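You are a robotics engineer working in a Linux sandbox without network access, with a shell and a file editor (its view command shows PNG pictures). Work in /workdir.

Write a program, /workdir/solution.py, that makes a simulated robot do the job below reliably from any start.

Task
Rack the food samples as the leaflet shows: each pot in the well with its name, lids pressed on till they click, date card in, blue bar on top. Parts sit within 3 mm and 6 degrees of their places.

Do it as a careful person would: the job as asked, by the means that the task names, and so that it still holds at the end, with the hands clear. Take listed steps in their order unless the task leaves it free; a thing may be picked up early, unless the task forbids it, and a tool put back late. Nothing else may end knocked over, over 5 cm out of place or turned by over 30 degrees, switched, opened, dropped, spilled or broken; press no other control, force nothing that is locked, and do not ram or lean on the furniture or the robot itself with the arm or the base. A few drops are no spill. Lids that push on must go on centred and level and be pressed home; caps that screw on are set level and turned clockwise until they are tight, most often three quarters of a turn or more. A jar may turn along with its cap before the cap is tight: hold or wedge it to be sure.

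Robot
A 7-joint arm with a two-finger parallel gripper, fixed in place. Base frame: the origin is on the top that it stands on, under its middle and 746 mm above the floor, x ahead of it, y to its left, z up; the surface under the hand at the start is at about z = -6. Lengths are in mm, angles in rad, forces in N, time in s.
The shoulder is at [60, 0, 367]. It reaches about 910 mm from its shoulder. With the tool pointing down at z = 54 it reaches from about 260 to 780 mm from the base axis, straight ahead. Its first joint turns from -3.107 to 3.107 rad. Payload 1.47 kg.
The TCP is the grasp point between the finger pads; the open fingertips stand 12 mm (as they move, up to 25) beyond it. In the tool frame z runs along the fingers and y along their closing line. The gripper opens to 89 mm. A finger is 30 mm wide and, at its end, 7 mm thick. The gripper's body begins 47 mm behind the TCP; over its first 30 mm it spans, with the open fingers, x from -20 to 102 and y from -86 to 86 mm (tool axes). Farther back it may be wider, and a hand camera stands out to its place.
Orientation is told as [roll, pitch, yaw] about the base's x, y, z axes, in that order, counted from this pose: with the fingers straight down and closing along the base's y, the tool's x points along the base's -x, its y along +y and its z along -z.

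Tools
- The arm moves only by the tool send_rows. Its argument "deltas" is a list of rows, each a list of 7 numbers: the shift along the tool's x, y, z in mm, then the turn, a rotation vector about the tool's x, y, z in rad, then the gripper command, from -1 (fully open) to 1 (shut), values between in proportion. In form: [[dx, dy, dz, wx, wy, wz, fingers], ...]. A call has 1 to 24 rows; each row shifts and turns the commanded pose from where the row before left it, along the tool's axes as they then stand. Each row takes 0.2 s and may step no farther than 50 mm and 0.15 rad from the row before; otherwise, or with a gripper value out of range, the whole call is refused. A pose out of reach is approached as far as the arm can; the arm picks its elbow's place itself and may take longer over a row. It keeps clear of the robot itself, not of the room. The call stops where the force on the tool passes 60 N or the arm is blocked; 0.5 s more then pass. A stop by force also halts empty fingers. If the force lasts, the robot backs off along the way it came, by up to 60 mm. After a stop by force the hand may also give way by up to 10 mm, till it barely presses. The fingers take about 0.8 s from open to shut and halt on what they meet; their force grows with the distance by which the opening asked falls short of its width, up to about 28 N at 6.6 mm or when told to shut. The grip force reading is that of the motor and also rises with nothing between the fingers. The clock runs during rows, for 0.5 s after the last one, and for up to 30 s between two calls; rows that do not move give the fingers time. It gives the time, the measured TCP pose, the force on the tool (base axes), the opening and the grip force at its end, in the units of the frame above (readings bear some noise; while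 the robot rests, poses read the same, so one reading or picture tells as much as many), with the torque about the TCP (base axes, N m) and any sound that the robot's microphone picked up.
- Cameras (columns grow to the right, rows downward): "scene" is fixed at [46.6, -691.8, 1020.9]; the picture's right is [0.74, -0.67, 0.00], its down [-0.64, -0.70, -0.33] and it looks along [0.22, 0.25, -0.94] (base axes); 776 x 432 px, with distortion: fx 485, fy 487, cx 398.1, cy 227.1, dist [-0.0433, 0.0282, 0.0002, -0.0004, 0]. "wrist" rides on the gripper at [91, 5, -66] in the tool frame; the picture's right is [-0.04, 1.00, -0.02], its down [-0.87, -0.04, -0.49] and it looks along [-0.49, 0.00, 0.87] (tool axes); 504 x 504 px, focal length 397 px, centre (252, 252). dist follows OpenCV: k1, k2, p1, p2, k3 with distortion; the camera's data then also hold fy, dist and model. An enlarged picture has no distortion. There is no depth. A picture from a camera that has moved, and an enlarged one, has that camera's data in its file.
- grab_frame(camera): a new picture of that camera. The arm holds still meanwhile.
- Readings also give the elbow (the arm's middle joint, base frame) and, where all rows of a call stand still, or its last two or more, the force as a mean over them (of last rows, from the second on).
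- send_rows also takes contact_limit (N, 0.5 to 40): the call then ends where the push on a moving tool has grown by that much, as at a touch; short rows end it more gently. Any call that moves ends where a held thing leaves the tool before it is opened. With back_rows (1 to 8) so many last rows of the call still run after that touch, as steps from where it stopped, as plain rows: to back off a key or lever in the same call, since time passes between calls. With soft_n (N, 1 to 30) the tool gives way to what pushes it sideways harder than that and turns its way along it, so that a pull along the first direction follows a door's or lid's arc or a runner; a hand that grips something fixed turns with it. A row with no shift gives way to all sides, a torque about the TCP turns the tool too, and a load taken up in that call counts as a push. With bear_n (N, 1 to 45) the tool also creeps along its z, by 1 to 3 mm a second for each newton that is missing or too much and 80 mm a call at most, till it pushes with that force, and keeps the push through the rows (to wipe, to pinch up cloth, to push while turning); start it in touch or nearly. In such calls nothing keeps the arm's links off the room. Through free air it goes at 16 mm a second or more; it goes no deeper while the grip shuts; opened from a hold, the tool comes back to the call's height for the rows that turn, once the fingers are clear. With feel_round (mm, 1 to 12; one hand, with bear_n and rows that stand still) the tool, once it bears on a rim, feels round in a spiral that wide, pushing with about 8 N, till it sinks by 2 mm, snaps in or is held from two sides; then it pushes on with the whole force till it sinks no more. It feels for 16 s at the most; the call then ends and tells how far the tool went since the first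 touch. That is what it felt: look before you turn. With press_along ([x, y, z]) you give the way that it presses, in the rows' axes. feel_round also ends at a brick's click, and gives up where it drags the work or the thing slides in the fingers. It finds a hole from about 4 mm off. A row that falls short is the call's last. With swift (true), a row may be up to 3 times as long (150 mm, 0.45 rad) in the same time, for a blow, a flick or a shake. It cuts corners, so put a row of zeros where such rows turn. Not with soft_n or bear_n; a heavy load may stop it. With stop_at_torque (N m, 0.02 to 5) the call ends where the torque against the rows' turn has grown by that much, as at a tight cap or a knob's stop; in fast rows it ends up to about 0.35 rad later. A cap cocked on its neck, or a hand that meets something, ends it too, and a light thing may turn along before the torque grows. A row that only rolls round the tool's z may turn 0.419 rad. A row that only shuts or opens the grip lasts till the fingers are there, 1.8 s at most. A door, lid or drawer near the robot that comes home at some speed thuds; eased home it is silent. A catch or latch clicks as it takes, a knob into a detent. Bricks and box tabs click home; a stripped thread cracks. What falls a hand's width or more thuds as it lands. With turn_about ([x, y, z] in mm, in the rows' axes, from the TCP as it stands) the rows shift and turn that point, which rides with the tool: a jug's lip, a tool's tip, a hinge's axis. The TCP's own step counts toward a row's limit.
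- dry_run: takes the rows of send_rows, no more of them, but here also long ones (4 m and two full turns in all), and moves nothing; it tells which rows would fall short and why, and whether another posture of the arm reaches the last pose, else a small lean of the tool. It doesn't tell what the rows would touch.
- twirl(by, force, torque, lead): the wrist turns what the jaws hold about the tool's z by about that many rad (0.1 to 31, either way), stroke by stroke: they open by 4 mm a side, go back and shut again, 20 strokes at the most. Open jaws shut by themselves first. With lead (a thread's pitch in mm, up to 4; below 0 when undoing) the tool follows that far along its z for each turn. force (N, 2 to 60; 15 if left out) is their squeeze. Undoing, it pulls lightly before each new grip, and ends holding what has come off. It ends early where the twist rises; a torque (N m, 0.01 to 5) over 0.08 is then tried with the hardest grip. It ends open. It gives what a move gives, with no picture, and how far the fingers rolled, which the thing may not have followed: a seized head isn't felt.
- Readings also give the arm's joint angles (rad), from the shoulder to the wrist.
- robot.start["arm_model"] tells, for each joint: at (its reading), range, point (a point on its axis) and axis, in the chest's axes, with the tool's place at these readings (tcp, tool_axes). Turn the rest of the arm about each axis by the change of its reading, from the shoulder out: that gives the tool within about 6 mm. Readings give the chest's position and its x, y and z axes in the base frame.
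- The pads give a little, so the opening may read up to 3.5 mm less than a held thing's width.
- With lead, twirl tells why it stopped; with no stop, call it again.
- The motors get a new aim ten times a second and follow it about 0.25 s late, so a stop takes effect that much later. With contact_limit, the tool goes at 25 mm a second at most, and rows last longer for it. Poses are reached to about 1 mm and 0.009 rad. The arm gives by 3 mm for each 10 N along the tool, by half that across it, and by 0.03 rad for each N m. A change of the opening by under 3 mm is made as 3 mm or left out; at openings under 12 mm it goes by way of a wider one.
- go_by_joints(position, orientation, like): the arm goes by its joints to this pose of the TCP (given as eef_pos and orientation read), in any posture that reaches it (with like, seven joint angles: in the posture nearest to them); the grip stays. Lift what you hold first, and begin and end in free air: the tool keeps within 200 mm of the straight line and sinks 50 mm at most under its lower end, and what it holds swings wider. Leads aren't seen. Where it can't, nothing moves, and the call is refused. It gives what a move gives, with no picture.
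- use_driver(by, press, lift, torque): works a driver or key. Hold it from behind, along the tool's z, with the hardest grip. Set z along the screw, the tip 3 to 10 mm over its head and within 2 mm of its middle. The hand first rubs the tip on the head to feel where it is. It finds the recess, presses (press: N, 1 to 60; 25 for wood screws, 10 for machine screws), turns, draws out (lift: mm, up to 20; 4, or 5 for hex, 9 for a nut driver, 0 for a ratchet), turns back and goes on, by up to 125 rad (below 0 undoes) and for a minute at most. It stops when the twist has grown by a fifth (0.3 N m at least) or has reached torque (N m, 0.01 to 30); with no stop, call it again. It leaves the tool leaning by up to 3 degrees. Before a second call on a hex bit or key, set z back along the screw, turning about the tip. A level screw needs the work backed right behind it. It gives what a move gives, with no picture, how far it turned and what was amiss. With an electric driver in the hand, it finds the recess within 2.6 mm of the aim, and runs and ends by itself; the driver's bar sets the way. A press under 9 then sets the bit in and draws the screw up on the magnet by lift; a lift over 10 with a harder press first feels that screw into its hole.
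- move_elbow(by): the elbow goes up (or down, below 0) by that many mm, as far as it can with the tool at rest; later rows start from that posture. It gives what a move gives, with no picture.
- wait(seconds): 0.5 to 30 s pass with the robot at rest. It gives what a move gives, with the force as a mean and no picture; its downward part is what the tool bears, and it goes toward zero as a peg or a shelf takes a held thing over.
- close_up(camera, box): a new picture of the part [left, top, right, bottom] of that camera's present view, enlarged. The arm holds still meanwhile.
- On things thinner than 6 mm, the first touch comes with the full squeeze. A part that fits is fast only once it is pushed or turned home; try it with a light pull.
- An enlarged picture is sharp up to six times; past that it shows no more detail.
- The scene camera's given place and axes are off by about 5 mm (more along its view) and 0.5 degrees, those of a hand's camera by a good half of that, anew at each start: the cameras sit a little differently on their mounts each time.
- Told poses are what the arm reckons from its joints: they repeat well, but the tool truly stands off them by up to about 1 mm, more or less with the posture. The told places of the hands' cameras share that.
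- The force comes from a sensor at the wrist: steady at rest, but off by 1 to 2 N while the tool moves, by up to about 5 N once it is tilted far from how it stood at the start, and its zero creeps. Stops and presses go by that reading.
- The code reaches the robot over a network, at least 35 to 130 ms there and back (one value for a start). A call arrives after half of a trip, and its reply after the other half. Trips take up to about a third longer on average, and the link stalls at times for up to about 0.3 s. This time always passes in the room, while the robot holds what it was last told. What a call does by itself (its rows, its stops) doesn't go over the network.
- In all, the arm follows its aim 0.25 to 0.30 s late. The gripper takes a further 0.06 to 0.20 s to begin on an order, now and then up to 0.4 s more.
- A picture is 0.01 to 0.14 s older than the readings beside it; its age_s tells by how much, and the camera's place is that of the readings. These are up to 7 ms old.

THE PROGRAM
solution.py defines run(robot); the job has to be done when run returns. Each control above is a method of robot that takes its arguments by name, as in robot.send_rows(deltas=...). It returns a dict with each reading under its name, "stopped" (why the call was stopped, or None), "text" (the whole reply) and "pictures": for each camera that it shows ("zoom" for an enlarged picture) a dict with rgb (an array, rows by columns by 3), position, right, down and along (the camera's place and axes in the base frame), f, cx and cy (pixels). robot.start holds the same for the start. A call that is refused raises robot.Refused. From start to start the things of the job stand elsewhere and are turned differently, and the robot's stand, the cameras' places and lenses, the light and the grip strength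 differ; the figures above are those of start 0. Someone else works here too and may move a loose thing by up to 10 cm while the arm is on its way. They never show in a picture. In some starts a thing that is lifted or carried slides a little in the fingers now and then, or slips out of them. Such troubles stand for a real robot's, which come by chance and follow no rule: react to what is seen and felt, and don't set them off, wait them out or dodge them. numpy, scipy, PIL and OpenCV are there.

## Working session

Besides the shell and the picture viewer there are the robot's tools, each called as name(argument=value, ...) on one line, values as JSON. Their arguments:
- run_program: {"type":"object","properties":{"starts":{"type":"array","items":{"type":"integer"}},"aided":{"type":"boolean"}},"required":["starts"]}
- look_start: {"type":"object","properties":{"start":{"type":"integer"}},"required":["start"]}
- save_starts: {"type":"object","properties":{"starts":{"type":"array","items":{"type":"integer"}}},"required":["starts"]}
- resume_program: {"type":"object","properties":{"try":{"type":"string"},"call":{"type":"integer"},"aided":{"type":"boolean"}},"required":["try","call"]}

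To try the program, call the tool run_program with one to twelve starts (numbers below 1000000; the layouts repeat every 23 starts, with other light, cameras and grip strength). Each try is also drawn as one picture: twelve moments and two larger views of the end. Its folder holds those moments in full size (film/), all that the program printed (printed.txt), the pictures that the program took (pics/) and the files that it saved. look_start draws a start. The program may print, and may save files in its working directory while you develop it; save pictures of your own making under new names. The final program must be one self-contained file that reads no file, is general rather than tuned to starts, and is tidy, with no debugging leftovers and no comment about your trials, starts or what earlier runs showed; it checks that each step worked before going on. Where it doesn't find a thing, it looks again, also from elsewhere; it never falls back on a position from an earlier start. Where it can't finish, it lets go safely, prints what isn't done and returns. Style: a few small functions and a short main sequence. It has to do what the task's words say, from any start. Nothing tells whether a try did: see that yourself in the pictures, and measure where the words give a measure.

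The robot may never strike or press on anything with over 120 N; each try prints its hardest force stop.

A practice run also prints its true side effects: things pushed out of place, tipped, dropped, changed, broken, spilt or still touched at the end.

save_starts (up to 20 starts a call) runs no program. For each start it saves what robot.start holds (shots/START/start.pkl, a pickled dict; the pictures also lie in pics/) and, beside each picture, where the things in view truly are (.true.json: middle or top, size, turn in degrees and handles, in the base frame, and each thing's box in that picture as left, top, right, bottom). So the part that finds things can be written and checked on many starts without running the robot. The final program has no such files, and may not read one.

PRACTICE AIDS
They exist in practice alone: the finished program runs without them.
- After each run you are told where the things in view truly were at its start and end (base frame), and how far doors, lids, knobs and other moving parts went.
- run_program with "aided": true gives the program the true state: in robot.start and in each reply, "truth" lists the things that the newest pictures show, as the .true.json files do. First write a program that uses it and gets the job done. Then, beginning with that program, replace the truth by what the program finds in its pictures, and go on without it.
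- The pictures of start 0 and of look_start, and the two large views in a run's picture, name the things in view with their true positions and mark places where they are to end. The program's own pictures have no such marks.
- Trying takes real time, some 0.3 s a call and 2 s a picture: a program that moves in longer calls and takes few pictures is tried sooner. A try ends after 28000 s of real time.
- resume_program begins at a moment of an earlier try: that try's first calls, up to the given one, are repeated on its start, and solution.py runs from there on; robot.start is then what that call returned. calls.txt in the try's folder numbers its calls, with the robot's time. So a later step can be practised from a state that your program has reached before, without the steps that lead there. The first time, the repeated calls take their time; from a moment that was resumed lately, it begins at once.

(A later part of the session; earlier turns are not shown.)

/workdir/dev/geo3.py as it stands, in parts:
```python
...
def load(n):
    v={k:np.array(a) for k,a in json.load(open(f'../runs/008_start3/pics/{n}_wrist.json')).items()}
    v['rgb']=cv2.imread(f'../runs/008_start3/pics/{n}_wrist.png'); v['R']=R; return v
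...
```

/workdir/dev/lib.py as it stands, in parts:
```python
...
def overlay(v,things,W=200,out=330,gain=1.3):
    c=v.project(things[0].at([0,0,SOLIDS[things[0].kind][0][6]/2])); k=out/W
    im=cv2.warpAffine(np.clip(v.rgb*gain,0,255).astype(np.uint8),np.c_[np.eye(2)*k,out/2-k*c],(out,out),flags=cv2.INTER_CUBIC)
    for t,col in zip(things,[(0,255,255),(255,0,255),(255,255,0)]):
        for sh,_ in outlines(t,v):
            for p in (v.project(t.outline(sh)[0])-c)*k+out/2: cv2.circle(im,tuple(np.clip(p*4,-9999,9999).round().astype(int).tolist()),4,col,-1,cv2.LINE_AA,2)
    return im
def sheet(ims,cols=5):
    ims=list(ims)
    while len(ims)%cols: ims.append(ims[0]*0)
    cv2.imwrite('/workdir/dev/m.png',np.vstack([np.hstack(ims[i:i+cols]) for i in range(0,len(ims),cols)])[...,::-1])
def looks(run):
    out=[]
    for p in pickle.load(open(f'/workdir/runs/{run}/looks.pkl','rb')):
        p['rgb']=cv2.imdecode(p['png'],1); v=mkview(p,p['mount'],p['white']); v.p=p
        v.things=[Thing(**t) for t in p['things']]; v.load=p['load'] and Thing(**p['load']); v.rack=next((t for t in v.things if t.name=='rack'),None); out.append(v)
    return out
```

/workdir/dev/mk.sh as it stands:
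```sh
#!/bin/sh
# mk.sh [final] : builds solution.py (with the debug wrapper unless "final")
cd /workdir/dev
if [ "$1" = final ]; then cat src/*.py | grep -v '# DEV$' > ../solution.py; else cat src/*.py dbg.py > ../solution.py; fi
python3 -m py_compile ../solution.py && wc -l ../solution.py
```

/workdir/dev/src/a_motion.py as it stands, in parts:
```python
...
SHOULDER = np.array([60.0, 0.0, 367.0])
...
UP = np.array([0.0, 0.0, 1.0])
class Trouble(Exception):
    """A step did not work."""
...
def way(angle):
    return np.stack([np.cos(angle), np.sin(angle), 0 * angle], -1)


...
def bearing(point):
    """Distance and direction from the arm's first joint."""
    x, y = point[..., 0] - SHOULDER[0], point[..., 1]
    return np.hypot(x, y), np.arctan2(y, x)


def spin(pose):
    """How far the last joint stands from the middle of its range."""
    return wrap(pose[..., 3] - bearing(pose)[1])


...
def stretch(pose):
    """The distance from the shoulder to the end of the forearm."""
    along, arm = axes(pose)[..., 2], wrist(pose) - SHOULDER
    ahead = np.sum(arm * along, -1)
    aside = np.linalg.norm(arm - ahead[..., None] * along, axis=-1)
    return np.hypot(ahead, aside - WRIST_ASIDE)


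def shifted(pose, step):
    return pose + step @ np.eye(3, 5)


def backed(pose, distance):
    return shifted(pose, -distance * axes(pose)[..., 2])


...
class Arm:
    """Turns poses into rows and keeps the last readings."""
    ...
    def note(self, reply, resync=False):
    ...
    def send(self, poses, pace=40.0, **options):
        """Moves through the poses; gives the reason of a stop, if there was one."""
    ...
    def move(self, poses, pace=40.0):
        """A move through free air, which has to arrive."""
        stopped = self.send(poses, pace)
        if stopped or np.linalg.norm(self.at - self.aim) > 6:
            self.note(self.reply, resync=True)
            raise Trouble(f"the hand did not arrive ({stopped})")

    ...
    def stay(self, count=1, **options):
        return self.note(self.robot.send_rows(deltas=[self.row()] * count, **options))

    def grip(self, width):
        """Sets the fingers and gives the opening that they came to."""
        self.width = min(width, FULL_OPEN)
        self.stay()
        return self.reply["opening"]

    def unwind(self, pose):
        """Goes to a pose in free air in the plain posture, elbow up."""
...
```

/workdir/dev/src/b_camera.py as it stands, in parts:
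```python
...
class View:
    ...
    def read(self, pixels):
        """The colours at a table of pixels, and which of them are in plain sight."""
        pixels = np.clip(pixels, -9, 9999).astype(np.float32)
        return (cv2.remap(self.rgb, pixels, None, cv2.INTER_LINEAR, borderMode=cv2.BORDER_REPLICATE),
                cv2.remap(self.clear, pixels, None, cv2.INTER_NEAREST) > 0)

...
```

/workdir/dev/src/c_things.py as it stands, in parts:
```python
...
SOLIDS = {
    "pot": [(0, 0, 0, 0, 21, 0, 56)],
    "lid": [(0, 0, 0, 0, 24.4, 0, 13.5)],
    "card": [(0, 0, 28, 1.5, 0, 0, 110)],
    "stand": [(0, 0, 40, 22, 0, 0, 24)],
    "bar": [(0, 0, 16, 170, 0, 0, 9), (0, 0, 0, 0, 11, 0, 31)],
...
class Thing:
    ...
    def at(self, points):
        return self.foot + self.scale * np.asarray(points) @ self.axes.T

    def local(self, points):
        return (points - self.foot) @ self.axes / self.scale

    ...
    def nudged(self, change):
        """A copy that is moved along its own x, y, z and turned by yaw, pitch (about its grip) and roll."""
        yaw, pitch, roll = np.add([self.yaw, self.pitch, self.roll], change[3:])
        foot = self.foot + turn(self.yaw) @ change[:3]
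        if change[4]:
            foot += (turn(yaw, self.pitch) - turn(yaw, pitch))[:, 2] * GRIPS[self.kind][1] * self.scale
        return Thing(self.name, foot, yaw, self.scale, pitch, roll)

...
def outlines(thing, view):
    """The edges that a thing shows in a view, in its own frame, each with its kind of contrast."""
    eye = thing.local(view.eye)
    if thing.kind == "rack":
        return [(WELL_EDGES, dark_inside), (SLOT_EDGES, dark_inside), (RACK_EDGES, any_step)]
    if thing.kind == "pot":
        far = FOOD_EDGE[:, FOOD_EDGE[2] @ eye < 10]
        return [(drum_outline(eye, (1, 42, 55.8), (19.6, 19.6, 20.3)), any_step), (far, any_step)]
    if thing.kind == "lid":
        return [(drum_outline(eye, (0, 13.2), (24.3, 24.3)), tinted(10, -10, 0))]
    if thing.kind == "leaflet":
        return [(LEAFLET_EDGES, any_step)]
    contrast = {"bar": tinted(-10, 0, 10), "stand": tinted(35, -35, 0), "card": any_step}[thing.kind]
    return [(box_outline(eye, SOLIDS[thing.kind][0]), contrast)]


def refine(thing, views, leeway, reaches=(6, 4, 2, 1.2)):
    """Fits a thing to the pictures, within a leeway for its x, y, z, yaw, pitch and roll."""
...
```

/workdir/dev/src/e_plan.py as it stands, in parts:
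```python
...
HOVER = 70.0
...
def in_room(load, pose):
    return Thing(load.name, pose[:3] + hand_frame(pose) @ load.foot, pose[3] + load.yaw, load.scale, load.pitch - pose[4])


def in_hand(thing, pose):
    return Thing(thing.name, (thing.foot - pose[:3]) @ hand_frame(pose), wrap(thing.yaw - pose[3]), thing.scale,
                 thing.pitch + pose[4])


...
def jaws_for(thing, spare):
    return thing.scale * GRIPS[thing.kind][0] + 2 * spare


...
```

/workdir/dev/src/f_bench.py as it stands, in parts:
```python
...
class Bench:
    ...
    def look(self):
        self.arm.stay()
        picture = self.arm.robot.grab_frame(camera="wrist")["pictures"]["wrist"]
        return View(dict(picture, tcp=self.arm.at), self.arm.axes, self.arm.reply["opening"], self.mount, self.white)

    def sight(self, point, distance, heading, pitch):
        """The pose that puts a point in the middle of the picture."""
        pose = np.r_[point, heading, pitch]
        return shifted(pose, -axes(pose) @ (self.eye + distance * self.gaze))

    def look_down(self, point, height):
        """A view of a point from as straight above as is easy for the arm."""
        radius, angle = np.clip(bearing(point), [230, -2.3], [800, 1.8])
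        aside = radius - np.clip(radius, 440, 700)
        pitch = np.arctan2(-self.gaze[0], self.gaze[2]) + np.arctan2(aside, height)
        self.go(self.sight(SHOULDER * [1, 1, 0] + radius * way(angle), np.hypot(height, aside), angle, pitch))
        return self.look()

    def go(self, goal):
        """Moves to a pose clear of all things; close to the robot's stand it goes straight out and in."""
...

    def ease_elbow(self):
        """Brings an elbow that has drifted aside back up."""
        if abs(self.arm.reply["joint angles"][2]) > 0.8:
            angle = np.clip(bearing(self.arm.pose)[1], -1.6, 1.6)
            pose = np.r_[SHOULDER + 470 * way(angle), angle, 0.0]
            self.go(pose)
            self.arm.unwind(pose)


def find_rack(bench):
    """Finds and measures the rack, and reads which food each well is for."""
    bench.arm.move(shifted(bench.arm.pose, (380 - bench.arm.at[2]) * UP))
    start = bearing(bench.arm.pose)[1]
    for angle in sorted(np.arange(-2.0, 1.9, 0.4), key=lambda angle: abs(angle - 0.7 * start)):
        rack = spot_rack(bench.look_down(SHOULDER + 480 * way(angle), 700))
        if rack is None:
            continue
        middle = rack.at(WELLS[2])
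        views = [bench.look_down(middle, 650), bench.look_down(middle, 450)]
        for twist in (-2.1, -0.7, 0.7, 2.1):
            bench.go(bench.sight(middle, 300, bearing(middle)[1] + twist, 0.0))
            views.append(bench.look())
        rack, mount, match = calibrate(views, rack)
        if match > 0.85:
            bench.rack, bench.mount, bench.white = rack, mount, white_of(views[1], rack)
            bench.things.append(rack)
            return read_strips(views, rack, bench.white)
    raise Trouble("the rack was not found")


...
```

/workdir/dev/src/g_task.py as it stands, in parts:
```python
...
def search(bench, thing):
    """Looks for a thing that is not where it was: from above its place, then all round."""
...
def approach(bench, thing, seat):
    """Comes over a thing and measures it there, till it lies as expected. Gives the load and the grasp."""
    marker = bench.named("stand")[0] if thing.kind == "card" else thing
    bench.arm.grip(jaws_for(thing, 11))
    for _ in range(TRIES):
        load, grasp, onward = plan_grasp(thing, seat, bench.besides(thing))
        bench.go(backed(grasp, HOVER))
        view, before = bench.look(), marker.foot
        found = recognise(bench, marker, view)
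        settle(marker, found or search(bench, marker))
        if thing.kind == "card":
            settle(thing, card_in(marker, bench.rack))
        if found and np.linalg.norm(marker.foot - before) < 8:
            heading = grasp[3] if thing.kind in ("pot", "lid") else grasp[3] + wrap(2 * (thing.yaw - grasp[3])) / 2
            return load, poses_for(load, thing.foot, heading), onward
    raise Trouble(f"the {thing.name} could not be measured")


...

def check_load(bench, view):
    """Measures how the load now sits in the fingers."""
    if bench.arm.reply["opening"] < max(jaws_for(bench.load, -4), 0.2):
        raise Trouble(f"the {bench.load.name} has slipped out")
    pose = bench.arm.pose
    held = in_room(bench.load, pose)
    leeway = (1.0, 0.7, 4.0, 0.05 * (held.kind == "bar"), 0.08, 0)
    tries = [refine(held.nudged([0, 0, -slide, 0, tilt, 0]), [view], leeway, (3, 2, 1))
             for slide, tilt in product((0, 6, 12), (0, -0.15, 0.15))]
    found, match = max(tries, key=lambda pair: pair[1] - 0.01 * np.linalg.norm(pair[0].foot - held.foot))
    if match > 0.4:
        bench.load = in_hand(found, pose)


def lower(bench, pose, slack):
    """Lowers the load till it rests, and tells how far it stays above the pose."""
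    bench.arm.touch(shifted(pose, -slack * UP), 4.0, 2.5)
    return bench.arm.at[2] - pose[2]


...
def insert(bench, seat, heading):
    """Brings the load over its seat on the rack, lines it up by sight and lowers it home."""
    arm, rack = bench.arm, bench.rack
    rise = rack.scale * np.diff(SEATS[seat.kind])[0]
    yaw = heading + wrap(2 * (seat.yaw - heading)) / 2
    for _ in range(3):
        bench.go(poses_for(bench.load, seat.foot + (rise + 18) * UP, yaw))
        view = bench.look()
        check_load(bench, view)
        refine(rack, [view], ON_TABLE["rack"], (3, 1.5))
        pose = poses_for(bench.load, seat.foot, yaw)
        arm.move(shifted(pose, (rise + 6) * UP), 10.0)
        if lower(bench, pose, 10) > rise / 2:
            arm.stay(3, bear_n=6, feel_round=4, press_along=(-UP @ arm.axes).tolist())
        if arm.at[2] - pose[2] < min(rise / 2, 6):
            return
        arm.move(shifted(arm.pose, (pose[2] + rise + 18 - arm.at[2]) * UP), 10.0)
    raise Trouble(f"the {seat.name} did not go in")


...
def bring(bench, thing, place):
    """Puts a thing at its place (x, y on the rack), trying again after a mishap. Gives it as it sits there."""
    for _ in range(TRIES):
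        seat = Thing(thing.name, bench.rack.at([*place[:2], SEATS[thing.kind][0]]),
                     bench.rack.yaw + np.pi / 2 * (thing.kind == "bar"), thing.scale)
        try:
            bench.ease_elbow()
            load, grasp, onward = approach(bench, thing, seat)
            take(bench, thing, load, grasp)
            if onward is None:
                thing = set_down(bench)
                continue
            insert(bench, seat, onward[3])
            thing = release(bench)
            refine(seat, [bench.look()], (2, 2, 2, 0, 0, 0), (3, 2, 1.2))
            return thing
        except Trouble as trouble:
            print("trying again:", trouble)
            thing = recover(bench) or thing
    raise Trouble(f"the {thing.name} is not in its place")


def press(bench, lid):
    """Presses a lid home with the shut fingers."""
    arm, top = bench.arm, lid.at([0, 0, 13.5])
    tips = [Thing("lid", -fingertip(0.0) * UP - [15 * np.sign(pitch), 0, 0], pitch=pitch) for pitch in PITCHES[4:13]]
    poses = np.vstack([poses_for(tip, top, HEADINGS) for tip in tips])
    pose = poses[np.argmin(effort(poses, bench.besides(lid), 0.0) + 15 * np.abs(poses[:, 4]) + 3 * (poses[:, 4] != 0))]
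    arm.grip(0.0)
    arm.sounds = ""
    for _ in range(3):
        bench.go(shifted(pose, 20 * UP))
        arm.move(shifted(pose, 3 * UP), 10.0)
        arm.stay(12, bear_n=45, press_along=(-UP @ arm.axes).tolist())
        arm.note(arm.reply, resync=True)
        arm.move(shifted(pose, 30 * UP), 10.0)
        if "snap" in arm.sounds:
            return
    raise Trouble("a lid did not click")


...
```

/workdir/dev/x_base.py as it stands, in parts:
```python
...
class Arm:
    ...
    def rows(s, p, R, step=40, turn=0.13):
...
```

```bash
cd /workdir/dev && cat > ed.py <<'E'
def sub(f,*pairs):
    p='/workdir/dev/'+f; s=open(p).read()
    for a,b in zip(pairs[::2],pairs[1::2]):
        assert s.count(a)==1,(f,s.count(a),a[:70]); s=s.replace(a,b)
    open(p,'w').write(s)
def func(f,name,new):
    """replace a def (top-level or method) by new text"""
    import re
    p='/workdir/dev/'+f; s=open(p).read(); m=re.search(r'^( *)def '+name+r'\(',s,re.M); ind=m.group(1)
    e=re.compile(r'\n+(?=^ {0,%d}\S)|\n*\Z'%len(ind),re.M).search(s,m.end())
    open(p,'w').write(s[:m.start()]+new.strip('\n')+s[e.start():] if new.strip() else s[:m.start()]+s[e.end():])
E
python3 - <<'E'
from ed import *
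sub('src/c_things.py','(24.3, 24.3)','(24.2, 23.8)')
sub('src/f_bench.py','''        self.go(self.sight(SHOULDER * [1, 1, 0] + radius * way(angle), np.hypot(height, aside), angle, pitch))
''','''        if self.arm.at[2] < 300:
            self.go(self.perch(self.arm.at))
        self.arm.unwind(self.sight(SHOULDER * [1, 1, 0] + radius * way(angle), np.hypot(height, aside), angle, pitch))
''','bench.go(bench.sight(middle, 300','bench.arm.unwind(bench.sight(middle, 300',
'''        self.arm.stay()
''','''        self.arm.rest()
''','(380 - bench.arm.at[2])','(350 - bench.arm.at[2])')
func('src/f_bench.py','ease_elbow','''
    @staticmethod
    def perch(near):
        """An easy pose above all things."""
        angle = np.clip(bearing(near)[1], -2.0, 1.7)
        return np.r_[SHOULDER + 510 * way(angle) - 22 * UP, angle, 0.0]

    def ease_elbow(self, toward):
        """Puts the arm into its plain posture, if it is high up or its elbow has drifted aside."""
        if self.arm.at[2] < 300 and abs(self.arm.reply["joint angles"][2]) > 0.9:
            self.go(self.perch(self.arm.at))
        if self.arm.at[2] > 300:
            self.arm.unwind(self.perch(toward))
''')
sub('src/a_motion.py','''    def grip(self, width):''','''    def rest(self):
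        """Lets the arm settle in free air, where it shows how true the reckoned aim is."""
        self.stay()
        self.aim = self.aim + (self.at - self.aim) * np.where(np.abs(self.at - self.aim) > 1.2, 1.0, 0.3)

    def bear(self, force, count=3, **options):
        """Pushes straight down with this force."""
        return self.stay(count, bear_n=force, press_along=(-UP @ self.axes).tolist(), **options)

    def grip(self, width):''')
sub('src/g_task.py','''        bench.go(backed(grasp, HOVER))''','''        bench.ease_elbow(grasp)
        bench.go(backed(grasp, HOVER))''','''            bench.ease_elbow()
''','','''        if lower(bench, pose, 10) > rise / 2:
            arm.stay(3, bear_n=6, feel_round=4, press_along=(-UP @ arm.axes).tolist())
        if arm.at[2] - pose[2] < min(rise / 2, 6):''','''        if lower(bench, pose, 10) > 3:
            arm.bear(6, feel_round=4)
        if arm.at[2] - pose[2] < 5:''','''        arm.stay(12, bear_n=45, press_along=(-UP @ arm.axes).tolist())
        arm.note(arm.reply, resync=True)
        arm.move(shifted(pose, 30 * UP), 10.0)
''','''        arm.bear(45, 10)
        arm.send(shifted(pose, 55 * UP), 15.0)
        arm.rest()
''','''+ 15 * np.abs(poses[:, 4]) + 3 * (poses[:, 4] != 0))]''','''+ 15 * np.abs(poses[:, 4]) + 3 * (poses[:, 4] != 0)
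                           + 0.2 * np.abs(spin(poses) - spin(arm.pose)))]''')
func('src/g_task.py','check_load','''
def check_load(bench, view):
    """Measures how the load now sits in the fingers: as it was taken, unless a slide or a tilt fits far better."""
    if bench.arm.reply["opening"] < max(jaws_for(bench.load, -4), 0.2):
        raise Trouble(f"the {bench.load.name} has slipped out")
    pose = bench.arm.pose
    held, twist = in_room(bench.load, pose), 0.05 * (bench.load.kind == "bar")
    found, best = refine(held, [view], (0.3, 1, 0.3, twist, 0, 0), (3, 2, 1))
    for slide, tilt in product((0, 5, 10, 15), (0, -0.15, 0.15)):
        other, match = refine(held.nudged([0, 0, -slide, 0, tilt, 0]), [view], (1, 1, 4, twist, 0.08, 0), (3, 2, 1))
        if match > best + 0.08 and (np.linalg.norm(other.foot - found.foot) > 3 or abs(other.pitch - found.pitch) > 0.07):
            found, best = other, match
    bench.load = in_hand(found, pose)
    bench.load.foot[1] = 0.0
''')
E
./mk.sh; cat > show.sh <<'E'
#!/bin/bash
# compact summary of logs
for d in "$@"; do echo "== $d"; grep -h -E -- "-> (load|above)|feel_round|cal err|TROUBLE|Error|regrasp|'bear_n': 45|^search|left the tool" /workdir/runs/$d/log.txt | sed -E "s/.*'feel_round.* t[0-9]+ (\[[^]]*\]).*STOP stopped in row [0-9]+: (.{22}).*/FEEL \2/; s/.*'bear_n': 45.*(F\[[^]]*\]).*\] ([a-z]*) .*/PRESS \1 \2/; s/.*stretch.*regrasp/REGRASP/; s/  -> (load )?//; s/ tilt//; s/\/0.0 true/ t/; s/\.0\b//g; s/^([a-z]+) \[[^]]*\] err/\1 /" | grep -v "^    #" | cut -c1-130 | awk '{printf "%s | ", $0} END {print ""}'; done
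E
chmod +x show.sh
```

```text
1152 ../solution.py
```

run_program(starts=[7,21,22,6], aided=true)

```text
start 7: the program ran to its end; ended at 236 s after 162 calls; force stops 3, the hardest at 78 N; side effects: none; picture: runs/013_start7/film.png
truly, at the start (base frame, mm): sample rack middle [419.0, 34.0, 39.0], turned -33.0 degrees; stew sample pot middle [519.0, 120.0, 24.0], turned -141.0 degrees; rice sample pot middle [298.0, -169.0, 24.0], turned 15.0 degrees; peas sample pot middle [254.0, 366.0, 24.0], turned 156.0 degrees; beetroot sample pot middle [394.0, 310.0, 24.0], turned 80.0 degrees; custard sample pot middle [442.0, 198.0, 24.0], turned -75.0 degrees; date card middle [637.0, -42.0, 53.0], turned -39.0 degrees; keeper bar middle [364.0, -66.0, 13.0], turned -39.0 degrees; pot lid middle [542.0, -207.0, 4.0], turned -55.0 degrees; pot lid middle [413.0, -226.0, 4.0], turned 55.0 degrees; pot lid middle [500.0, -275.0, 4.0], turned 60.0 degrees; pot lid middle [651.0, -127.0, 4.0], turned -98.0 degrees; pot lid middle [629.0, -258.0, 4.0], turned -101.0 degrees; leaflet middle [704.0, 190.0, 121.0], turned -38.0 degrees; card stand middle [638.0, -40.0, 9.0], turned -39.0 degrees
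truly, at the end (base frame, mm): sample rack middle [419.0, 34.0, 39.0], turned -33.0 degrees; stew sample pot middle [331.0, 95.0, 34.0], turned 171.0 degrees; rice sample pot middle [374.0, 66.0, 34.0], turned 12.0 degrees; peas sample pot middle [419.0, 37.0, 34.0], turned 63.0 degrees; beetroot sample pot middle [466.0, 7.0, 34.0], turned 2.0 degrees; custard sample pot middle [511.0, -23.0, 34.0], turned -108.0 degrees; date card middle [637.0, -42.0, 53.0], turned -39.0 degrees; keeper bar middle [364.0, -66.0, 13.0], turned -39.0 degrees; pot lid middle [542.0, -207.0, 4.0], turned -55.0 degrees; pot lid middle [413.0, -226.0, 4.0], turned 55.0 degrees; pot lid middle [331.0, 95.0, 56.0], turned 117.0 degrees; pot lid middle [651.0, -127.0, 4.0], turned -98.0 degrees; pot lid middle [629.0, -258.0, 4.0], turned -101.0 degrees; card stand middle [638.0, -40.0, 9.0], turned -39.0 degrees; leaflet middle [704.0, 190.0, 121.0], turned -38.0 degrees
Stopped: a lid did not click. Not done: lids, date card, bar.

start 21: the program ran to its end; ended at 296 s after 198 calls; force stops 0; side effects: sample custard broken; picture: runs/013_start21/film.png
truly, at the start (base frame, mm): sample rack middle [141.0, -383.0, 41.0], turned -95.0 degrees; stew sample pot middle [304.0, -363.0, 25.0], turned 144.0 degrees; rice sample pot middle [-32.0, -338.0, 25.0], turned -26.0 degrees; peas sample pot middle [257.0, -64.0, 25.0], turned -39.0 degrees; beetroot sample pot middle [153.0, 24.0, 25.0], turned 83.0 degrees; custard sample pot middle [306.0, -244.0, 25.0], turned 88.0 degrees; date card middle [282.0, -516.0, 55.0], turned -116.0 degrees; keeper bar middle [38.0, -354.0, 13.0], turned -92.0 degrees; pot lid middle [-90.0, -530.0, 5.0], turned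 101.0 degrees; pot lid middle [154.0, -624.0, 5.0], turned 57.0 degrees; pot lid middle [-47.0, -687.0, 5.0], turned 87.0 degrees; pot lid middle [126.0, -710.0, 5.0], turned -144.0 degrees; pot lid middle [52.0, -596.0, 5.0], turned -63.0 degrees; card stand middle [284.0, -517.0, 10.0], turned -116.0 degrees; leaflet middle [458.0, -261.0, 125.0], turned -88.0 degrees
truly, at the end (base frame, mm): sample rack middle [141.0, -383.0, 41.0], turned -95.0 degrees; stew sample pot middle [152.0, -273.0, 36.0], turned 108.0 degrees; rice sample pot middle [147.0, -328.0, 36.0], turned 29.0 degrees; peas sample pot middle [143.0, -383.0, 36.0], turned -88.0 degrees; beetroot sample pot middle [139.0, -438.0, 36.0], turned -59.0 degrees; custard sample pot middle [304.0, -246.0, 25.0], turned 87.0 degrees; date card middle [282.0, -516.0, 55.0], turned -116.0 degrees; keeper bar middle [38.0, -354.0, 13.0], turned -92.0 degrees; pot lid middle [-90.0, -530.0, 5.0], turned 101.0 degrees; pot lid middle [154.0, -624.0, 5.0], turned 57.0 degrees; pot lid middle [-47.0, -687.0, 5.0], turned 87.0 degrees; pot lid middle [126.0, -710.0, 5.0], turned -144.0 degrees; pot lid middle [52.0, -596.0, 5.0], turned -63.0 degrees; leaflet middle [458.0, -261.0, 125.0], turned -88.0 degrees; card stand middle [284.0, -517.0, 10.0], turned -116.0 degrees
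trying again: the custard is not between the fingers
trying again: the custard is not between the fingers
trying again: the custard is not between the fingers
trying again: the custard is not between the fingers
trying again: the custard is not between the fingers
trying again: the custard is not between the fingers
Stopped: the custard is not in its place. Not done: pots, lids, date card, bar.

start 22: the program ran to its end; ended at 302 s after 194 calls; force stops 0; side effects: the hand isn't clear of sample custard; picture: runs/013_start22/film.png
truly, at the start (base frame, mm): sample rack middle [558.0, -162.0, 38.0], turned -180.0 degrees; stew sample pot middle [828.0, 4.0, 20.0], turned -167.0 degrees; rice sample pot middle [609.0, -269.0, 20.0], turned 152.0 degrees; peas sample pot middle [721.0, 76.0, 20.0], turned -11.0 degrees; beetroot sample pot middle [830.0, -143.0, 20.0], turned -114.0 degrees; custard sample pot middle [848.0, -306.0, 20.0], turned 135.0 degrees; date card middle [443.0, -298.0, 53.0], turned -170.0 degrees; keeper bar middle [493.0, -24.0, 7.0], turned -164.0 degrees; pot lid middle [413.0, 56.0, -2.0], turned -111.0 degrees; pot lid middle [237.0, -387.0, -2.0], turned -95.0 degrees; pot lid middle [276.0, 52.0, -2.0], turned -32.0 degrees; pot lid middle [266.0, -142.0, -2.0], turned 6.0 degrees; pot lid middle [196.0, -147.0, -2.0], turned 166.0 degrees
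truly, at the end (base frame, mm): sample rack middle [558.0, -162.0, 38.0], turned -180.0 degrees; stew sample pot middle [680.0, -164.0, 32.0], turned -164.0 degrees; rice sample pot middle [619.0, -163.0, 32.0], turned 77.0 degrees; peas sample pot middle [557.0, -163.0, 32.0], turned -11.0 degrees; beetroot sample pot middle [496.0, -165.0, 32.0], turned -174.0 degrees; custard sample pot middle [249.0, -266.0, 20.0], turned -165.0 degrees; date card middle [443.0, -298.0, 53.0], turned -170.0 degrees; keeper bar middle [493.0, -24.0, 7.0], turned -164.0 degrees; pot lid middle [413.0, 56.0, -2.0], turned -111.0 degrees; pot lid middle [237.0, -387.0, -2.0], turned -95.0 degrees; pot lid middle [276.0, 52.0, -2.0], turned -32.0 degrees; pot lid middle [266.0, -142.0, -2.0], turned 6.0 degrees; pot lid middle [196.0, -147.0, -2.0], turned 166.0 degrees; card stand middle [443.0, -296.0, 3.0], turned -170.0 degrees; leaflet middle [557.0, -422.0, 132.0], turned -169.0 degrees
trying again: the custard is not between the fingers
trying again: the custard is not between the fingers
trying again: the custard is not between the fingers
trying again: the custard is not between the fingers
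trying again: the custard is not between the fingers
Stopped: the custard is not in its place. Not done: pots, lids, date card, bar.

start 6: the program ran to its end; ended at 675 s after 450 calls; force stops 0; side effects: none; picture: runs/013_start6/film.png
truly, at the start (base frame, mm): sample rack middle [237.0, -252.0, 44.0], turned -96.0 degrees; stew sample pot middle [426.0, -89.0, 28.0], turned 170.0 degrees; rice sample pot middle [478.0, -8.0, 28.0], turned 13.0 degrees; peas sample pot middle [424.0, 86.0, 28.0], turned -63.0 degrees; beetroot sample pot middle [179.0, 42.0, 28.0], turned -109.0 degrees; date card middle [346.0, -331.0, 59.0], turned -84.0 degrees; keeper bar middle [131.0, -202.0, 15.0], turned -104.0 degrees; pot lid middle [81.0, -449.0, 6.0], turned -81.0 degrees; pot lid middle [151.0, -478.0, 6.0], turned 0.0 degrees; pot lid middle [-10.0, -569.0, 6.0], turned -121.0 degrees; pot lid middle [51.0, -266.0, 6.0], turned 68.0 degrees; pot lid middle [340.0, -465.0, 6.0], turned 144.0 degrees; leaflet middle [544.0, -320.0, 134.0], turned -105.0 degrees; card stand middle [343.0, -332.0, 12.0], turned -84.0 degrees
truly, at the end (base frame, mm): sample rack middle [237.0, -252.0, 44.0], turned -96.0 degrees; peas sample pot middle [238.0, -253.0, 39.0], turned -174.0 degrees; beetroot sample pot middle [233.0, -312.0, 39.0], turned 138.0 degrees; custard sample pot middle [226.0, -370.0, 39.0], turned 98.0 degrees; date card middle [346.0, -331.0, 59.0], turned -84.0 degrees; keeper bar middle [131.0, -202.0, 15.0], turned -104.0 degrees; pot lid middle [81.0, -449.0, 6.0], turned -81.0 degrees; pot lid middle [243.0, -195.0, 64.0], turned -37.0 degrees; pot lid middle [253.0, -136.0, 63.0], turned -127.0 degrees; pot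 lid middle [51.0, -266.0, 6.0], turned 68.0 degrees; pot lid middle [340.0, -465.0, 6.0], turned 144.0 degrees
trying again: the hand did not arrive (None)
trying again: the hand did not arrive (None)
trying again: the lid was not found
trying again: the lid was not found
trying again: the lid was not found
trying again: the lid was not found
trying again: the lid was not found
Stopped: the lid is not in its place. Not done: lids, date card, bar.
```

```bash
cd /workdir/runs && ../dev/show.sh 013_start{7,21,22,6}; grep -v refine 013_start7/log.txt | sed -n '/^press/,$p' | head -9 | cut -c1-300; echo; grep -v refine 013_start21/log.txt | sed -n '/^take custard/,$p' | head -6 | cut -c1-200; for r in 013_start{7,21,22,6}; do grep -A3 "^take" $r/log.txt | grep -A1 contact_limit | grep -v contact | grep -o " w[0-9.]*" | tr -d '\n'; echo; done
```

```text
== 013_start7
  cal err[-0.4 -0.3 -0.7] 0 t 0 dyaw -0.4 0.933 [-0.7 2.3 1.8 0.1 -0.3 -7.8] 0.98 | stew [0.8 -0.1 0.3] 0.1 t 0 | above 1 | rice [0.2 -0.8 -0] 0 t 0 | above 0.8 | peas [0.2 -0.7 0.1] 0.2 t 0 | above 0.5 | beetroot [0.6 -0.5 -0.2] 0.2 t 0 | above 0.3 | custard [0.1 -0.5 -0.4] 0.2 t 0 | above 0.5 | lid [-0.2 -0.7 -0.6] 0.1 t 0 | above -0.1 | PRESS F[-0 -2 4]  | PRESS F[-2 0 6]  | PRESS F[-2 -1 6]  | !! TROUBLE in press a lid did not click | 
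== 013_start21
  cal err[-1 -0.4 0.6] 0 t 0 dyaw 0 0.952 [1 2.8 -1.3 -0.1 -3 -1.4] 0.99 | stew [-0.7 -0.7 0.3] -0.1 t 0 | above 0 | rice [-1.5 -0.4 0.8] -0.1 t 0 | above 0.2 | REGRASP | peas [-4.8 0.4 -0.1] 2 t 0 | above -0.4 | peas [-1.3 -0.1 1] -0.2 t 0 | above 0.1 | REGRASP | beetroot [-4.1 -0.9 1] 5.1 t 0 | above 1.6 | beetroot [-1.3 -0 0.6] -0.2 t 0 | above 0.1 | !! TROUBLE in take the custard is not between the fingers | !! TROUBLE in take the custard is not between the fingers | !! TROUBLE in take the custard is not between the fingers | !! TROUBLE in take the custard is not between the fingers | !! TROUBLE in take the custard is not between the fingers | !! TROUBLE in take the custard is not between the fingers | !! TROUBLE in bring the custard is not in its place | 
== 013_start22
  cal err[1.3 1.3 -1.5] 0 t 0 dyaw 0.3 1.065 [1.7 1.7 2.6 2.6 2.3 -6.4] 0.99 | stew [-1.5 -2.2 -2.7] -2.7 t 0 | above -0.9 | rice [-0.6 -1.3 -1.4] 0 t 0 | above 0.5 | peas [-1.1 -1.9 -1.6] -0.1 t 0 | above -0.1 | REGRASP | beetroot [2.4 -0.4 0.5] 0.1 t 0 | above 1.8 | beetroot [-0.8 -1.6 -0.8] -0.1 t 0 | above 0.3 | REGRASP | custard [0.4 -0.4 -3.6] -3.5 t 0 | above -0.9 | !! TROUBLE in take the custard is not between the fingers | !! TROUBLE in take the custard is not between the fingers | !! TROUBLE in take the custard is not between the fingers | !! TROUBLE in take the custard is not between the fingers | !! TROUBLE in take the custard is not between the fingers | !! TROUBLE in bring the custard is not in its place | 
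== 013_start6
  cal err[1 0.5 1.5] 0 t 0 dyaw -0.6 1.013 [-0.8 -1.6 -0.7 -1 1.1 4.2] 0.99 | stew [-3.5 0.5 -0.5] 3 t 0 | above 20.4 | !! TROUBLE in insert the hand did not arrive (None) | stew [-4.7 0.1 -0.4] -9 t 12 | above -0.6 | stew [0 0.3 1.5] 0.3 t 0 | above -0.2 | rice [0.2 0.4 0.8] 0.3 t 0 | above 0 | peas [-0.2 -0.4 1.6] 0.4 t 0 | above 0 | REGRASP | beetroot [-3.2 -0.1 1.5] 5 t 0 | above 1.2 | beetroot [0.1 0 1.1] 0.2 t 0 | above 0.3 | custard [-0.7 0.5 0.1] 0.8 t 0 | above -1.6 | lid [1.1 0.1 1.5] 0.2 t 0 | above 1.3 | PRESS F[-12 5 45] snap | lid [-1.6 -0 -2] -2.3 t 0 | above 4.1 | !! TROUBLE in release the hand did not arrive (None) | search lid | !! TROUBLE in search the lid was not found | !! TROUBLE in approach the lid was not found | search lid | !! TROUBLE in search the lid was not found | !! TROUBLE in approach the lid was not found | search lid | !! TROUBLE in search the lid was not found | !! TROUBLE in approach the lid was not found | search lid | !! TROUBLE in search the lid was not found | !! TROUBLE in approach the lid was not found | search lid | !! TROUBLE in search the lid was not found | !! TROUBLE in approach the lid was not found | !! TROUBLE in bring the lid is not in its place | 
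press lid
    #146 send 1  t217 [329.5 95.0 120.5] [0.0 -0.0 2.56] F[-0.0 0.0 0.0] w0.0 q[0.9 -0.1 -0.7 2.9 -0.2 0.4 1.1]  
    #147 send 3  t218 [329.6 94.5 106.8] [0.0 -0.0 2.62] F[-0.0 0.0 0.0] w0.0 q[1.0 -0.0 -0.7 2.9 -0.1 0.3 0.9]  
    #148 send 2  t220 [329.9 94.0 89.5] [0.0 -0.0 2.62] F[0.0 1.0 0.0] w0.0 q[1.0 0.1 -0.6 2.9 0.2 0.2 0.7]  
    #149 send 10 {'bear_n': 45} t221 [331.5 94.6 86.8] [-0.0 -0.01 2.62] F[-0.0 -2.0 4.0] w0.0 q[1.0 0.1 -0.6 2.9 0.3 0.2 0.6]  STOP stopped in row 4: the force on the tool passed its limit at 72 N (the readings are from after the stop); the commanded pose is now the measured one
    #150 send 4  t222 [329.0 93.6 143.4] [0.0 0.01 2.62] F[-0.0 0.0 -0.0] w0.0 q[0.9 -0.3 -0.6 2.9 -0.3 0.5 1.1]  
    #151 send 1  t223 [329.4 93.7 143.5] [0.0 0.0 2.62] F[-0.0 0.0 0.0] w0.0 q[0.9 -0.3 -0.6 2.9 -0.3 0.5 1.1]  
    #152 send 3  t224 [329.4 95.2 106.5] [-0.0 -0.0 2.62] F[-0.0 0.0 0.0] w0.0 q[1.0 -0.0 -0.7 2.9 -0.1 0.3 0.9]  
    #153 send 2  t226 [329.1 94.8 89.6] [0.0 -0.0 2.62] F[-0.0 0.0 0.0] w0.0 q[1.0 0.1 -0.7 2.9 0.2 0.2 0.7]  

take custard custard
    #149 send 1  t230 [304.9 -243.1 112.3] [0.0 0.01 2.1] F[-0.0 0.0 0.0] w62.4 q[-0.2 0.1 -0.5 2.7 0.1 0.3 0.2]  
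    #150 send 12 {'contact_limit': 8.0} t233 [304.9 -243.1 51.6] [0.0 0.01 2.1] F[-0.0 0.0 0.0] w62.4 q[-0.4 0.4 -0.2 2.7 0.5 0.2 -0.1]  
    #151 send 1  t235 [304.9 -243.1 52.2] [0.0 0.01 2.1] F[-0.0 0.0 0.0] w35.5 q[-0.4 0.3 -0.2 2.7 0.5 0.2 -0.1] crack 
!! TROUBLE in take the custard is not between the fingers
recover
 w38.2 w37.1 w38.2 w38.2 w35.9 w45.2
 w39.7 w39.7 w39.7 w39.0 w39.7 w39.7 w35.5 w34.9 w33.9 w33.6 w33.6 w33.6
 w43.3 w43.3 w43.3 w43.7 w44.1 w42.4 w40.7 w40.7 w40.7 w40.7 w40.7
 w41.5 w40.8 w41.3 w41.3 w42.5 w42.0 w39.1 w49.2 w49.2
```

```bash
cd /workdir/runs && grep -v refine 013_start6/log.txt | grep -B7 -m2 "TROUBLE" | cut -c1-200; grep -B8 -m1 "^search" 013_start6/log.txt | cut -c1-200; grep -A4 -m1 "^take custard" 013_start22/log.txt | cut -c1-200;  grep -B3 -m1 "^take custard" 013_start22/log.txt | cut -c1-200; ls 013_start21; grep -h -o "\] [a-z][a-z ]*" 013_start21/log.txt | sort | uniq -c
```

```text
  -> load stew [14.7 0.0 -57.9] err[-3.5 0.5 -0.5] tilt 3.0/0.0 true 0
    #60 send 2  t90 [251.7 -142.5 100.6] [0.0 -0.35 1.45] F[-0.0 0.0 -0.0] w41.5 q[-0.5 -0.0 -0.2 2.9 0.5 0.6 0.4]  
lower
    #61 send 16 {'contact_limit': 4.0} t92 [252.5 -142.3 91.5] [0.0 -0.35 1.46] F[-1.0 0.0 0.0] w41.5 q[-0.5 0.0 -0.2 2.8 0.6 0.6 0.4]  STOP stopped in row 6: the force on the tool changed by as much 
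  -> above 20.4
    #62 send 3 {'bear_n': 6, 'feel_round': 4} t109 [249.3 -137.0 89.2] [-0.03 -0.34 1.51] F[6.0 -2.0 -0.0] w41.3 q[-0.5 0.0 -0.2 2.9 0.6 0.5 0.3]  
    #63 send 3  t111 [242.2 -129.3 107.6] [-0.01 -0.32 1.55] F[-0.0 0.0 -0.0] w41.3 q[-0.5 -0.1 -0.2 2.9 0.4 0.6 0.4]  
!! TROUBLE in insert the hand did not arrive (None)
--
lower
    #211 send 11 {'contact_limit': 4.0} t359 [246.1 -196.2 92.0] [0.0 -0.15 1.46] F[-0.0 0.0 1.0] w49.2 q[0.1 0.1 -0.9 2.8 0.5 0.4 0.4]  STOP stopped in row 7: the force on the tool changed by as much
  -> above 4.1
    #212 send 3 {'bear_n': 6, 'feel_round': 4} t377 [243.2 -195.3 85.2] [-0.0 -0.16 1.45] F[1.0 0.0 5.0] w49.2 q[0.1 0.1 -0.9 2.8 0.6 0.4 0.3]  
release
    #213 send 1  t379 [243.3 -195.2 85.3] [-0.0 -0.16 1.45] F[-0.0 0.0 0.0] w61.2 q[0.1 0.1 -0.9 2.8 0.6 0.4 0.3]  
    #214 send 3  t380 [239.1 -194.0 122.1] [-0.0 -0.16 1.45] F[-1.0 0.0 0.0] w61.2 q[-0.0 -0.2 -0.9 2.9 -0.1 0.5 0.8]  
!! TROUBLE in release the hand did not arrive (None)
plan_grasp lid lid
  -> [148.65 -477.54 28.31 -0.26 -0.2] stretch 442 spin 1.1 
    #218 send 14  t387 [160.5 -480.9 96.7] [-0.0 -0.2 2.87] F[-0.0 -0.0 1.0] w71.3 q[-0.6 0.7 -0.7 2.0 0.4 0.7 -1.3]  
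    #219 send 1  t388 [160.7 -480.4 96.9] [-0.0 -0.2 2.87] F[-0.0 0.0 1.0] w71.3 q[-0.6 0.7 -0.7 2.0 0.4 0.7 -1.3]  
    look 40 #220
recognise lid
      refine lid d [0.0 0.0 0.0] m 0.00 err[69.7 -29.1 1.4] tilt 0.0/0.0 true 0
  -> None
search lid
take custard custard
    #136 send 1  t210 [802.7 -263.9 82.6] [-0.0 1.0 2.36] F[-0.0 -0.0 -0.0] w67.2 q[0.3 1.5 -0.9 1.3 0.4 -0.1 0.8]  
    #137 send 13 {'contact_limit': 8.0} t213 [839.1 -300.2 50.6] [0.0 1.0 2.36] F[-0.0 0.0 0.0] w67.2 q[0.0 1.7 -1.0 0.8 0.4 0.1 0.9]  
    #138 send 1  t215 [839.2 -299.7 50.9] [-0.0 1.0 2.36] F[-0.0 -0.0 0.0] w42.4 q[0.0 1.7 -1.0 0.8 0.4 0.1 0.9]  
    #139 send 1  t216 [839.2 -299.7 57.9] [-0.0 1.0 2.36] F[0.0 0.0 -1.0] w42.4 q[0.0 1.7 -1.0 0.8 0.4 0.1 0.9]  
recognise custard
      refine custard d [-0.9 1.3 0.0] m 0.76 err[0.0 -3.1 -1.0] tilt 0.0/0.0 true 0
  -> err[0.0 -3.1 -1.0] tilt 0.0/0.0 true 0
take custard custard
calls.txt
film
film.png
log.txt
looks.pkl
pics
printed.txt
solution.py
      1 ] crack 
      6 ] err
     99 ] m 
     12 ] stretch 
    129 ] tilt 
    163 ] w
```

```bash
cd /workdir/runs && grep -n snap 013_start7/log.txt | cut -c1-200; sed -n '148,152p' 013_start21/calls.txt | cut -c1-200; grep -v refine 013_start7/log.txt | grep -B9 "^press" | cut -c1-150|head -4; grep -B1 "^press" 013_start7/log.txt 012_start7/log.txt 013_start6/log.txt| grep refine; cd ../dev; cat src/a_motion.py - > ../solution.py <<'E'
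def run(robot):
    arm = Arm(robot)
    for w in (42, 41, 40, 39, 38, 37, 36, 35, 34, 33, 32,31,30,28,0):
        arm.grip(55); arm.grip(w); r = arm.reply; a=(r['opening'], r['grasp_force']); arm.stay(2); r = arm.reply
        print(w, a, r['opening'], r['grasp_force'], arm.sounds)
E
```

```text
327:    #141 send 11 {'contact_limit': 4.0} t212 [330.3 94.6 75.0] [0.0 -0.0 2.56] F[-0.0 0.0 -0.0] w45.2 q[0.9 0.1 -0.4 2.9 0.4 0.2 0.6] snap STOP stopped in row 9: the force on the tool changed by a
148 229.1 s grab_frame
149 230.0 s send_rows
150 233.1 s send_rows
151 235.1 s send_rows
152 236.3 s send_rows
    #140 send 2  t210 [330.1 94.3 90.9] [0.0 -0.0 2.56] F[-0.0 0.0 0.0] w45.2 q[1.0 0.1 -0.6 2.9 0.2 0.2 0.8]  
lower
    #141 send 11 {'contact_limit': 4.0} t212 [330.3 94.6 75.0] [0.0 -0.0 2.56] F[-0.0 0.0 -0.0] w45.2 q[0.9 0.1 -0.4 2.9 0.4 0.2 0.6] snap STOP stoppe
  -> above -0.1
013_start7/log.txt-      refine lid d [-0.4 -0.3 -1.4] m 1.00 err[-0.5 -0.0 -0.9] tilt 0.0/0.0 true 0
012_start7/log.txt-      refine lid d [-0.5 0.4 -1.4] m 0.98 err[-0.5 0.3 -3.0] tilt 0.0/0.0 true 0
013_start6/log.txt-      refine lid d [-0.5 0.2 0.1] m 0.95 err[0.5 0.1 1.2] tilt 0.0/0.0 true 0
```

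resume_program(try="013_start21", call=150)

```text
start 21: the program ran to its end; ended at 291 s after 45 calls; force stops 0; side effects: sample custard broken; sample custard is still touched; picture: runs/014_start21/film.png
truly, at the start (base frame, mm): sample rack middle [141.0, -383.0, 41.0], turned -95.0 degrees; stew sample pot middle [304.0, -363.0, 25.0], turned 144.0 degrees; rice sample pot middle [-32.0, -338.0, 25.0], turned -26.0 degrees; peas sample pot middle [257.0, -64.0, 25.0], turned -39.0 degrees; beetroot sample pot middle [153.0, 24.0, 25.0], turned 83.0 degrees; custard sample pot middle [306.0, -244.0, 25.0], turned 88.0 degrees; date card middle [282.0, -516.0, 55.0], turned -116.0 degrees; keeper bar middle [38.0, -354.0, 13.0], turned -92.0 degrees; pot lid middle [-90.0, -530.0, 5.0], turned 101.0 degrees; pot lid middle [154.0, -624.0, 5.0], turned 57.0 degrees; pot lid middle [-47.0, -687.0, 5.0], turned 87.0 degrees; pot lid middle [126.0, -710.0, 5.0], turned -144.0 degrees; pot lid middle [52.0, -596.0, 5.0], turned -63.0 degrees; card stand middle [284.0, -517.0, 10.0], turned -116.0 degrees; leaflet middle [458.0, -261.0, 125.0], turned -88.0 degrees
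truly, at the end (base frame, mm): sample rack middle [141.0, -383.0, 41.0], turned -95.0 degrees; stew sample pot middle [152.0, -273.0, 36.0], turned 108.0 degrees; rice sample pot middle [147.0, -328.0, 36.0], turned 29.0 degrees; peas sample pot middle [143.0, -383.0, 36.0], turned -88.0 degrees; beetroot sample pot middle [139.0, -438.0, 36.0], turned -59.0 degrees; custard sample pot middle [306.0, -245.0, 25.0], turned 87.0 degrees; date card middle [282.0, -516.0, 55.0], turned -116.0 degrees; keeper bar middle [38.0, -354.0, 13.0], turned -92.0 degrees; pot lid middle [-90.0, -530.0, 5.0], turned 101.0 degrees; pot lid middle [154.0, -624.0, 5.0], turned 57.0 degrees; pot lid middle [-47.0, -687.0, 5.0], turned 87.0 degrees; pot lid middle [126.0, -710.0, 5.0], turned -144.0 degrees; pot lid middle [52.0, -596.0, 5.0], turned -63.0 degrees; leaflet middle [458.0, -261.0, 125.0], turned -88.0 degrees; card stand middle [284.0, -517.0, 10.0], turned -116.0 degrees
42 (42.2, 0.1) 42.2 0.0 
41 (41.3, 0.0) 41.3 0.0 
40 (40.3, 0.1) 40.3 0.0 
39 (39.7, 1.0) 39.7 0.4 
38 (39.0, 3.8) 39.0 3.6 
37 (39.0, 4.9) 39.0 4.9 
36 (38.7, 7.2) 38.7 7.8 
35 (38.4, 10.3) 38.4 10.4 
34 (38.4, 12.6) 38.4 13.0 
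33 (38.4, 15.6) 38.4 16.2 
32 (38.1, 17.7) 38.1 17.6 
31 (37.8, 16.4) 37.8 16.3 
30 (37.1, 20.5) 37.1 21.1 
28 (35.5, 24.0) 35.5 23.5 
0 (35.2, 25.0) 35.2 24.4 crack
```

```bash
cd /workdir/dev
cat >> lib.py <<'E'
def true_of(v,t):
    key={'card':'date'}.get(t.name,t.name); h=max(b[6] for b in SOLIDS[t.kind])/2
    u=min((u for u in v.p['truth'] if key in u['name']),key=lambda u:np.linalg.norm(t.at([0,0,h])-u['centre']))
    return Thing(t.name,np.array(u['centre'])-h*t.scale*UP,t.yaw,t.scale),u
E
python3 - <<'E'
from lib import *
ims=[]
for run in ('013_start21','013_start22','013_start6'):
    for v in looks(run):
        if v.load and abs(v.load.pitch)>.15:
            t=in_room(v.load,v.p['pose']); T,u=true_of(v,t); print(run,t.name,round(v.load.pitch,2),t.local(T.foot),u['tilt']); ims.append(overlay(v,[t],260,380))
sheet(ims[:10])
E
```

```text
013_start21 peas -0.4 [ 1.42 -0.41 -1.  ] 0
013_start21 beetroot -0.8 [1.05 0.94 0.41] 0
013_start22 stew 0.4 [2.84 2.06 0.77] 0
013_start22 beetroot 0.5 [-1.98  0.4   0.01] 0
013_start22 custard 1.0 [0.22 0.39 1.97] 0
013_start6 stew -0.4 [-1.2  -0.47 -1.7 ] 0
013_start6 stew -0.35 [ 7.47 -0.07  0.96] 12
013_start6 stew -0.4 [-0.16 -0.26 -1.51] 0
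013_start6 beetroot -0.7 [-2.6   0.12 -1.31] 0
013_start6 lid -0.4 [-1.69 -0.1  -2.21] 0
```

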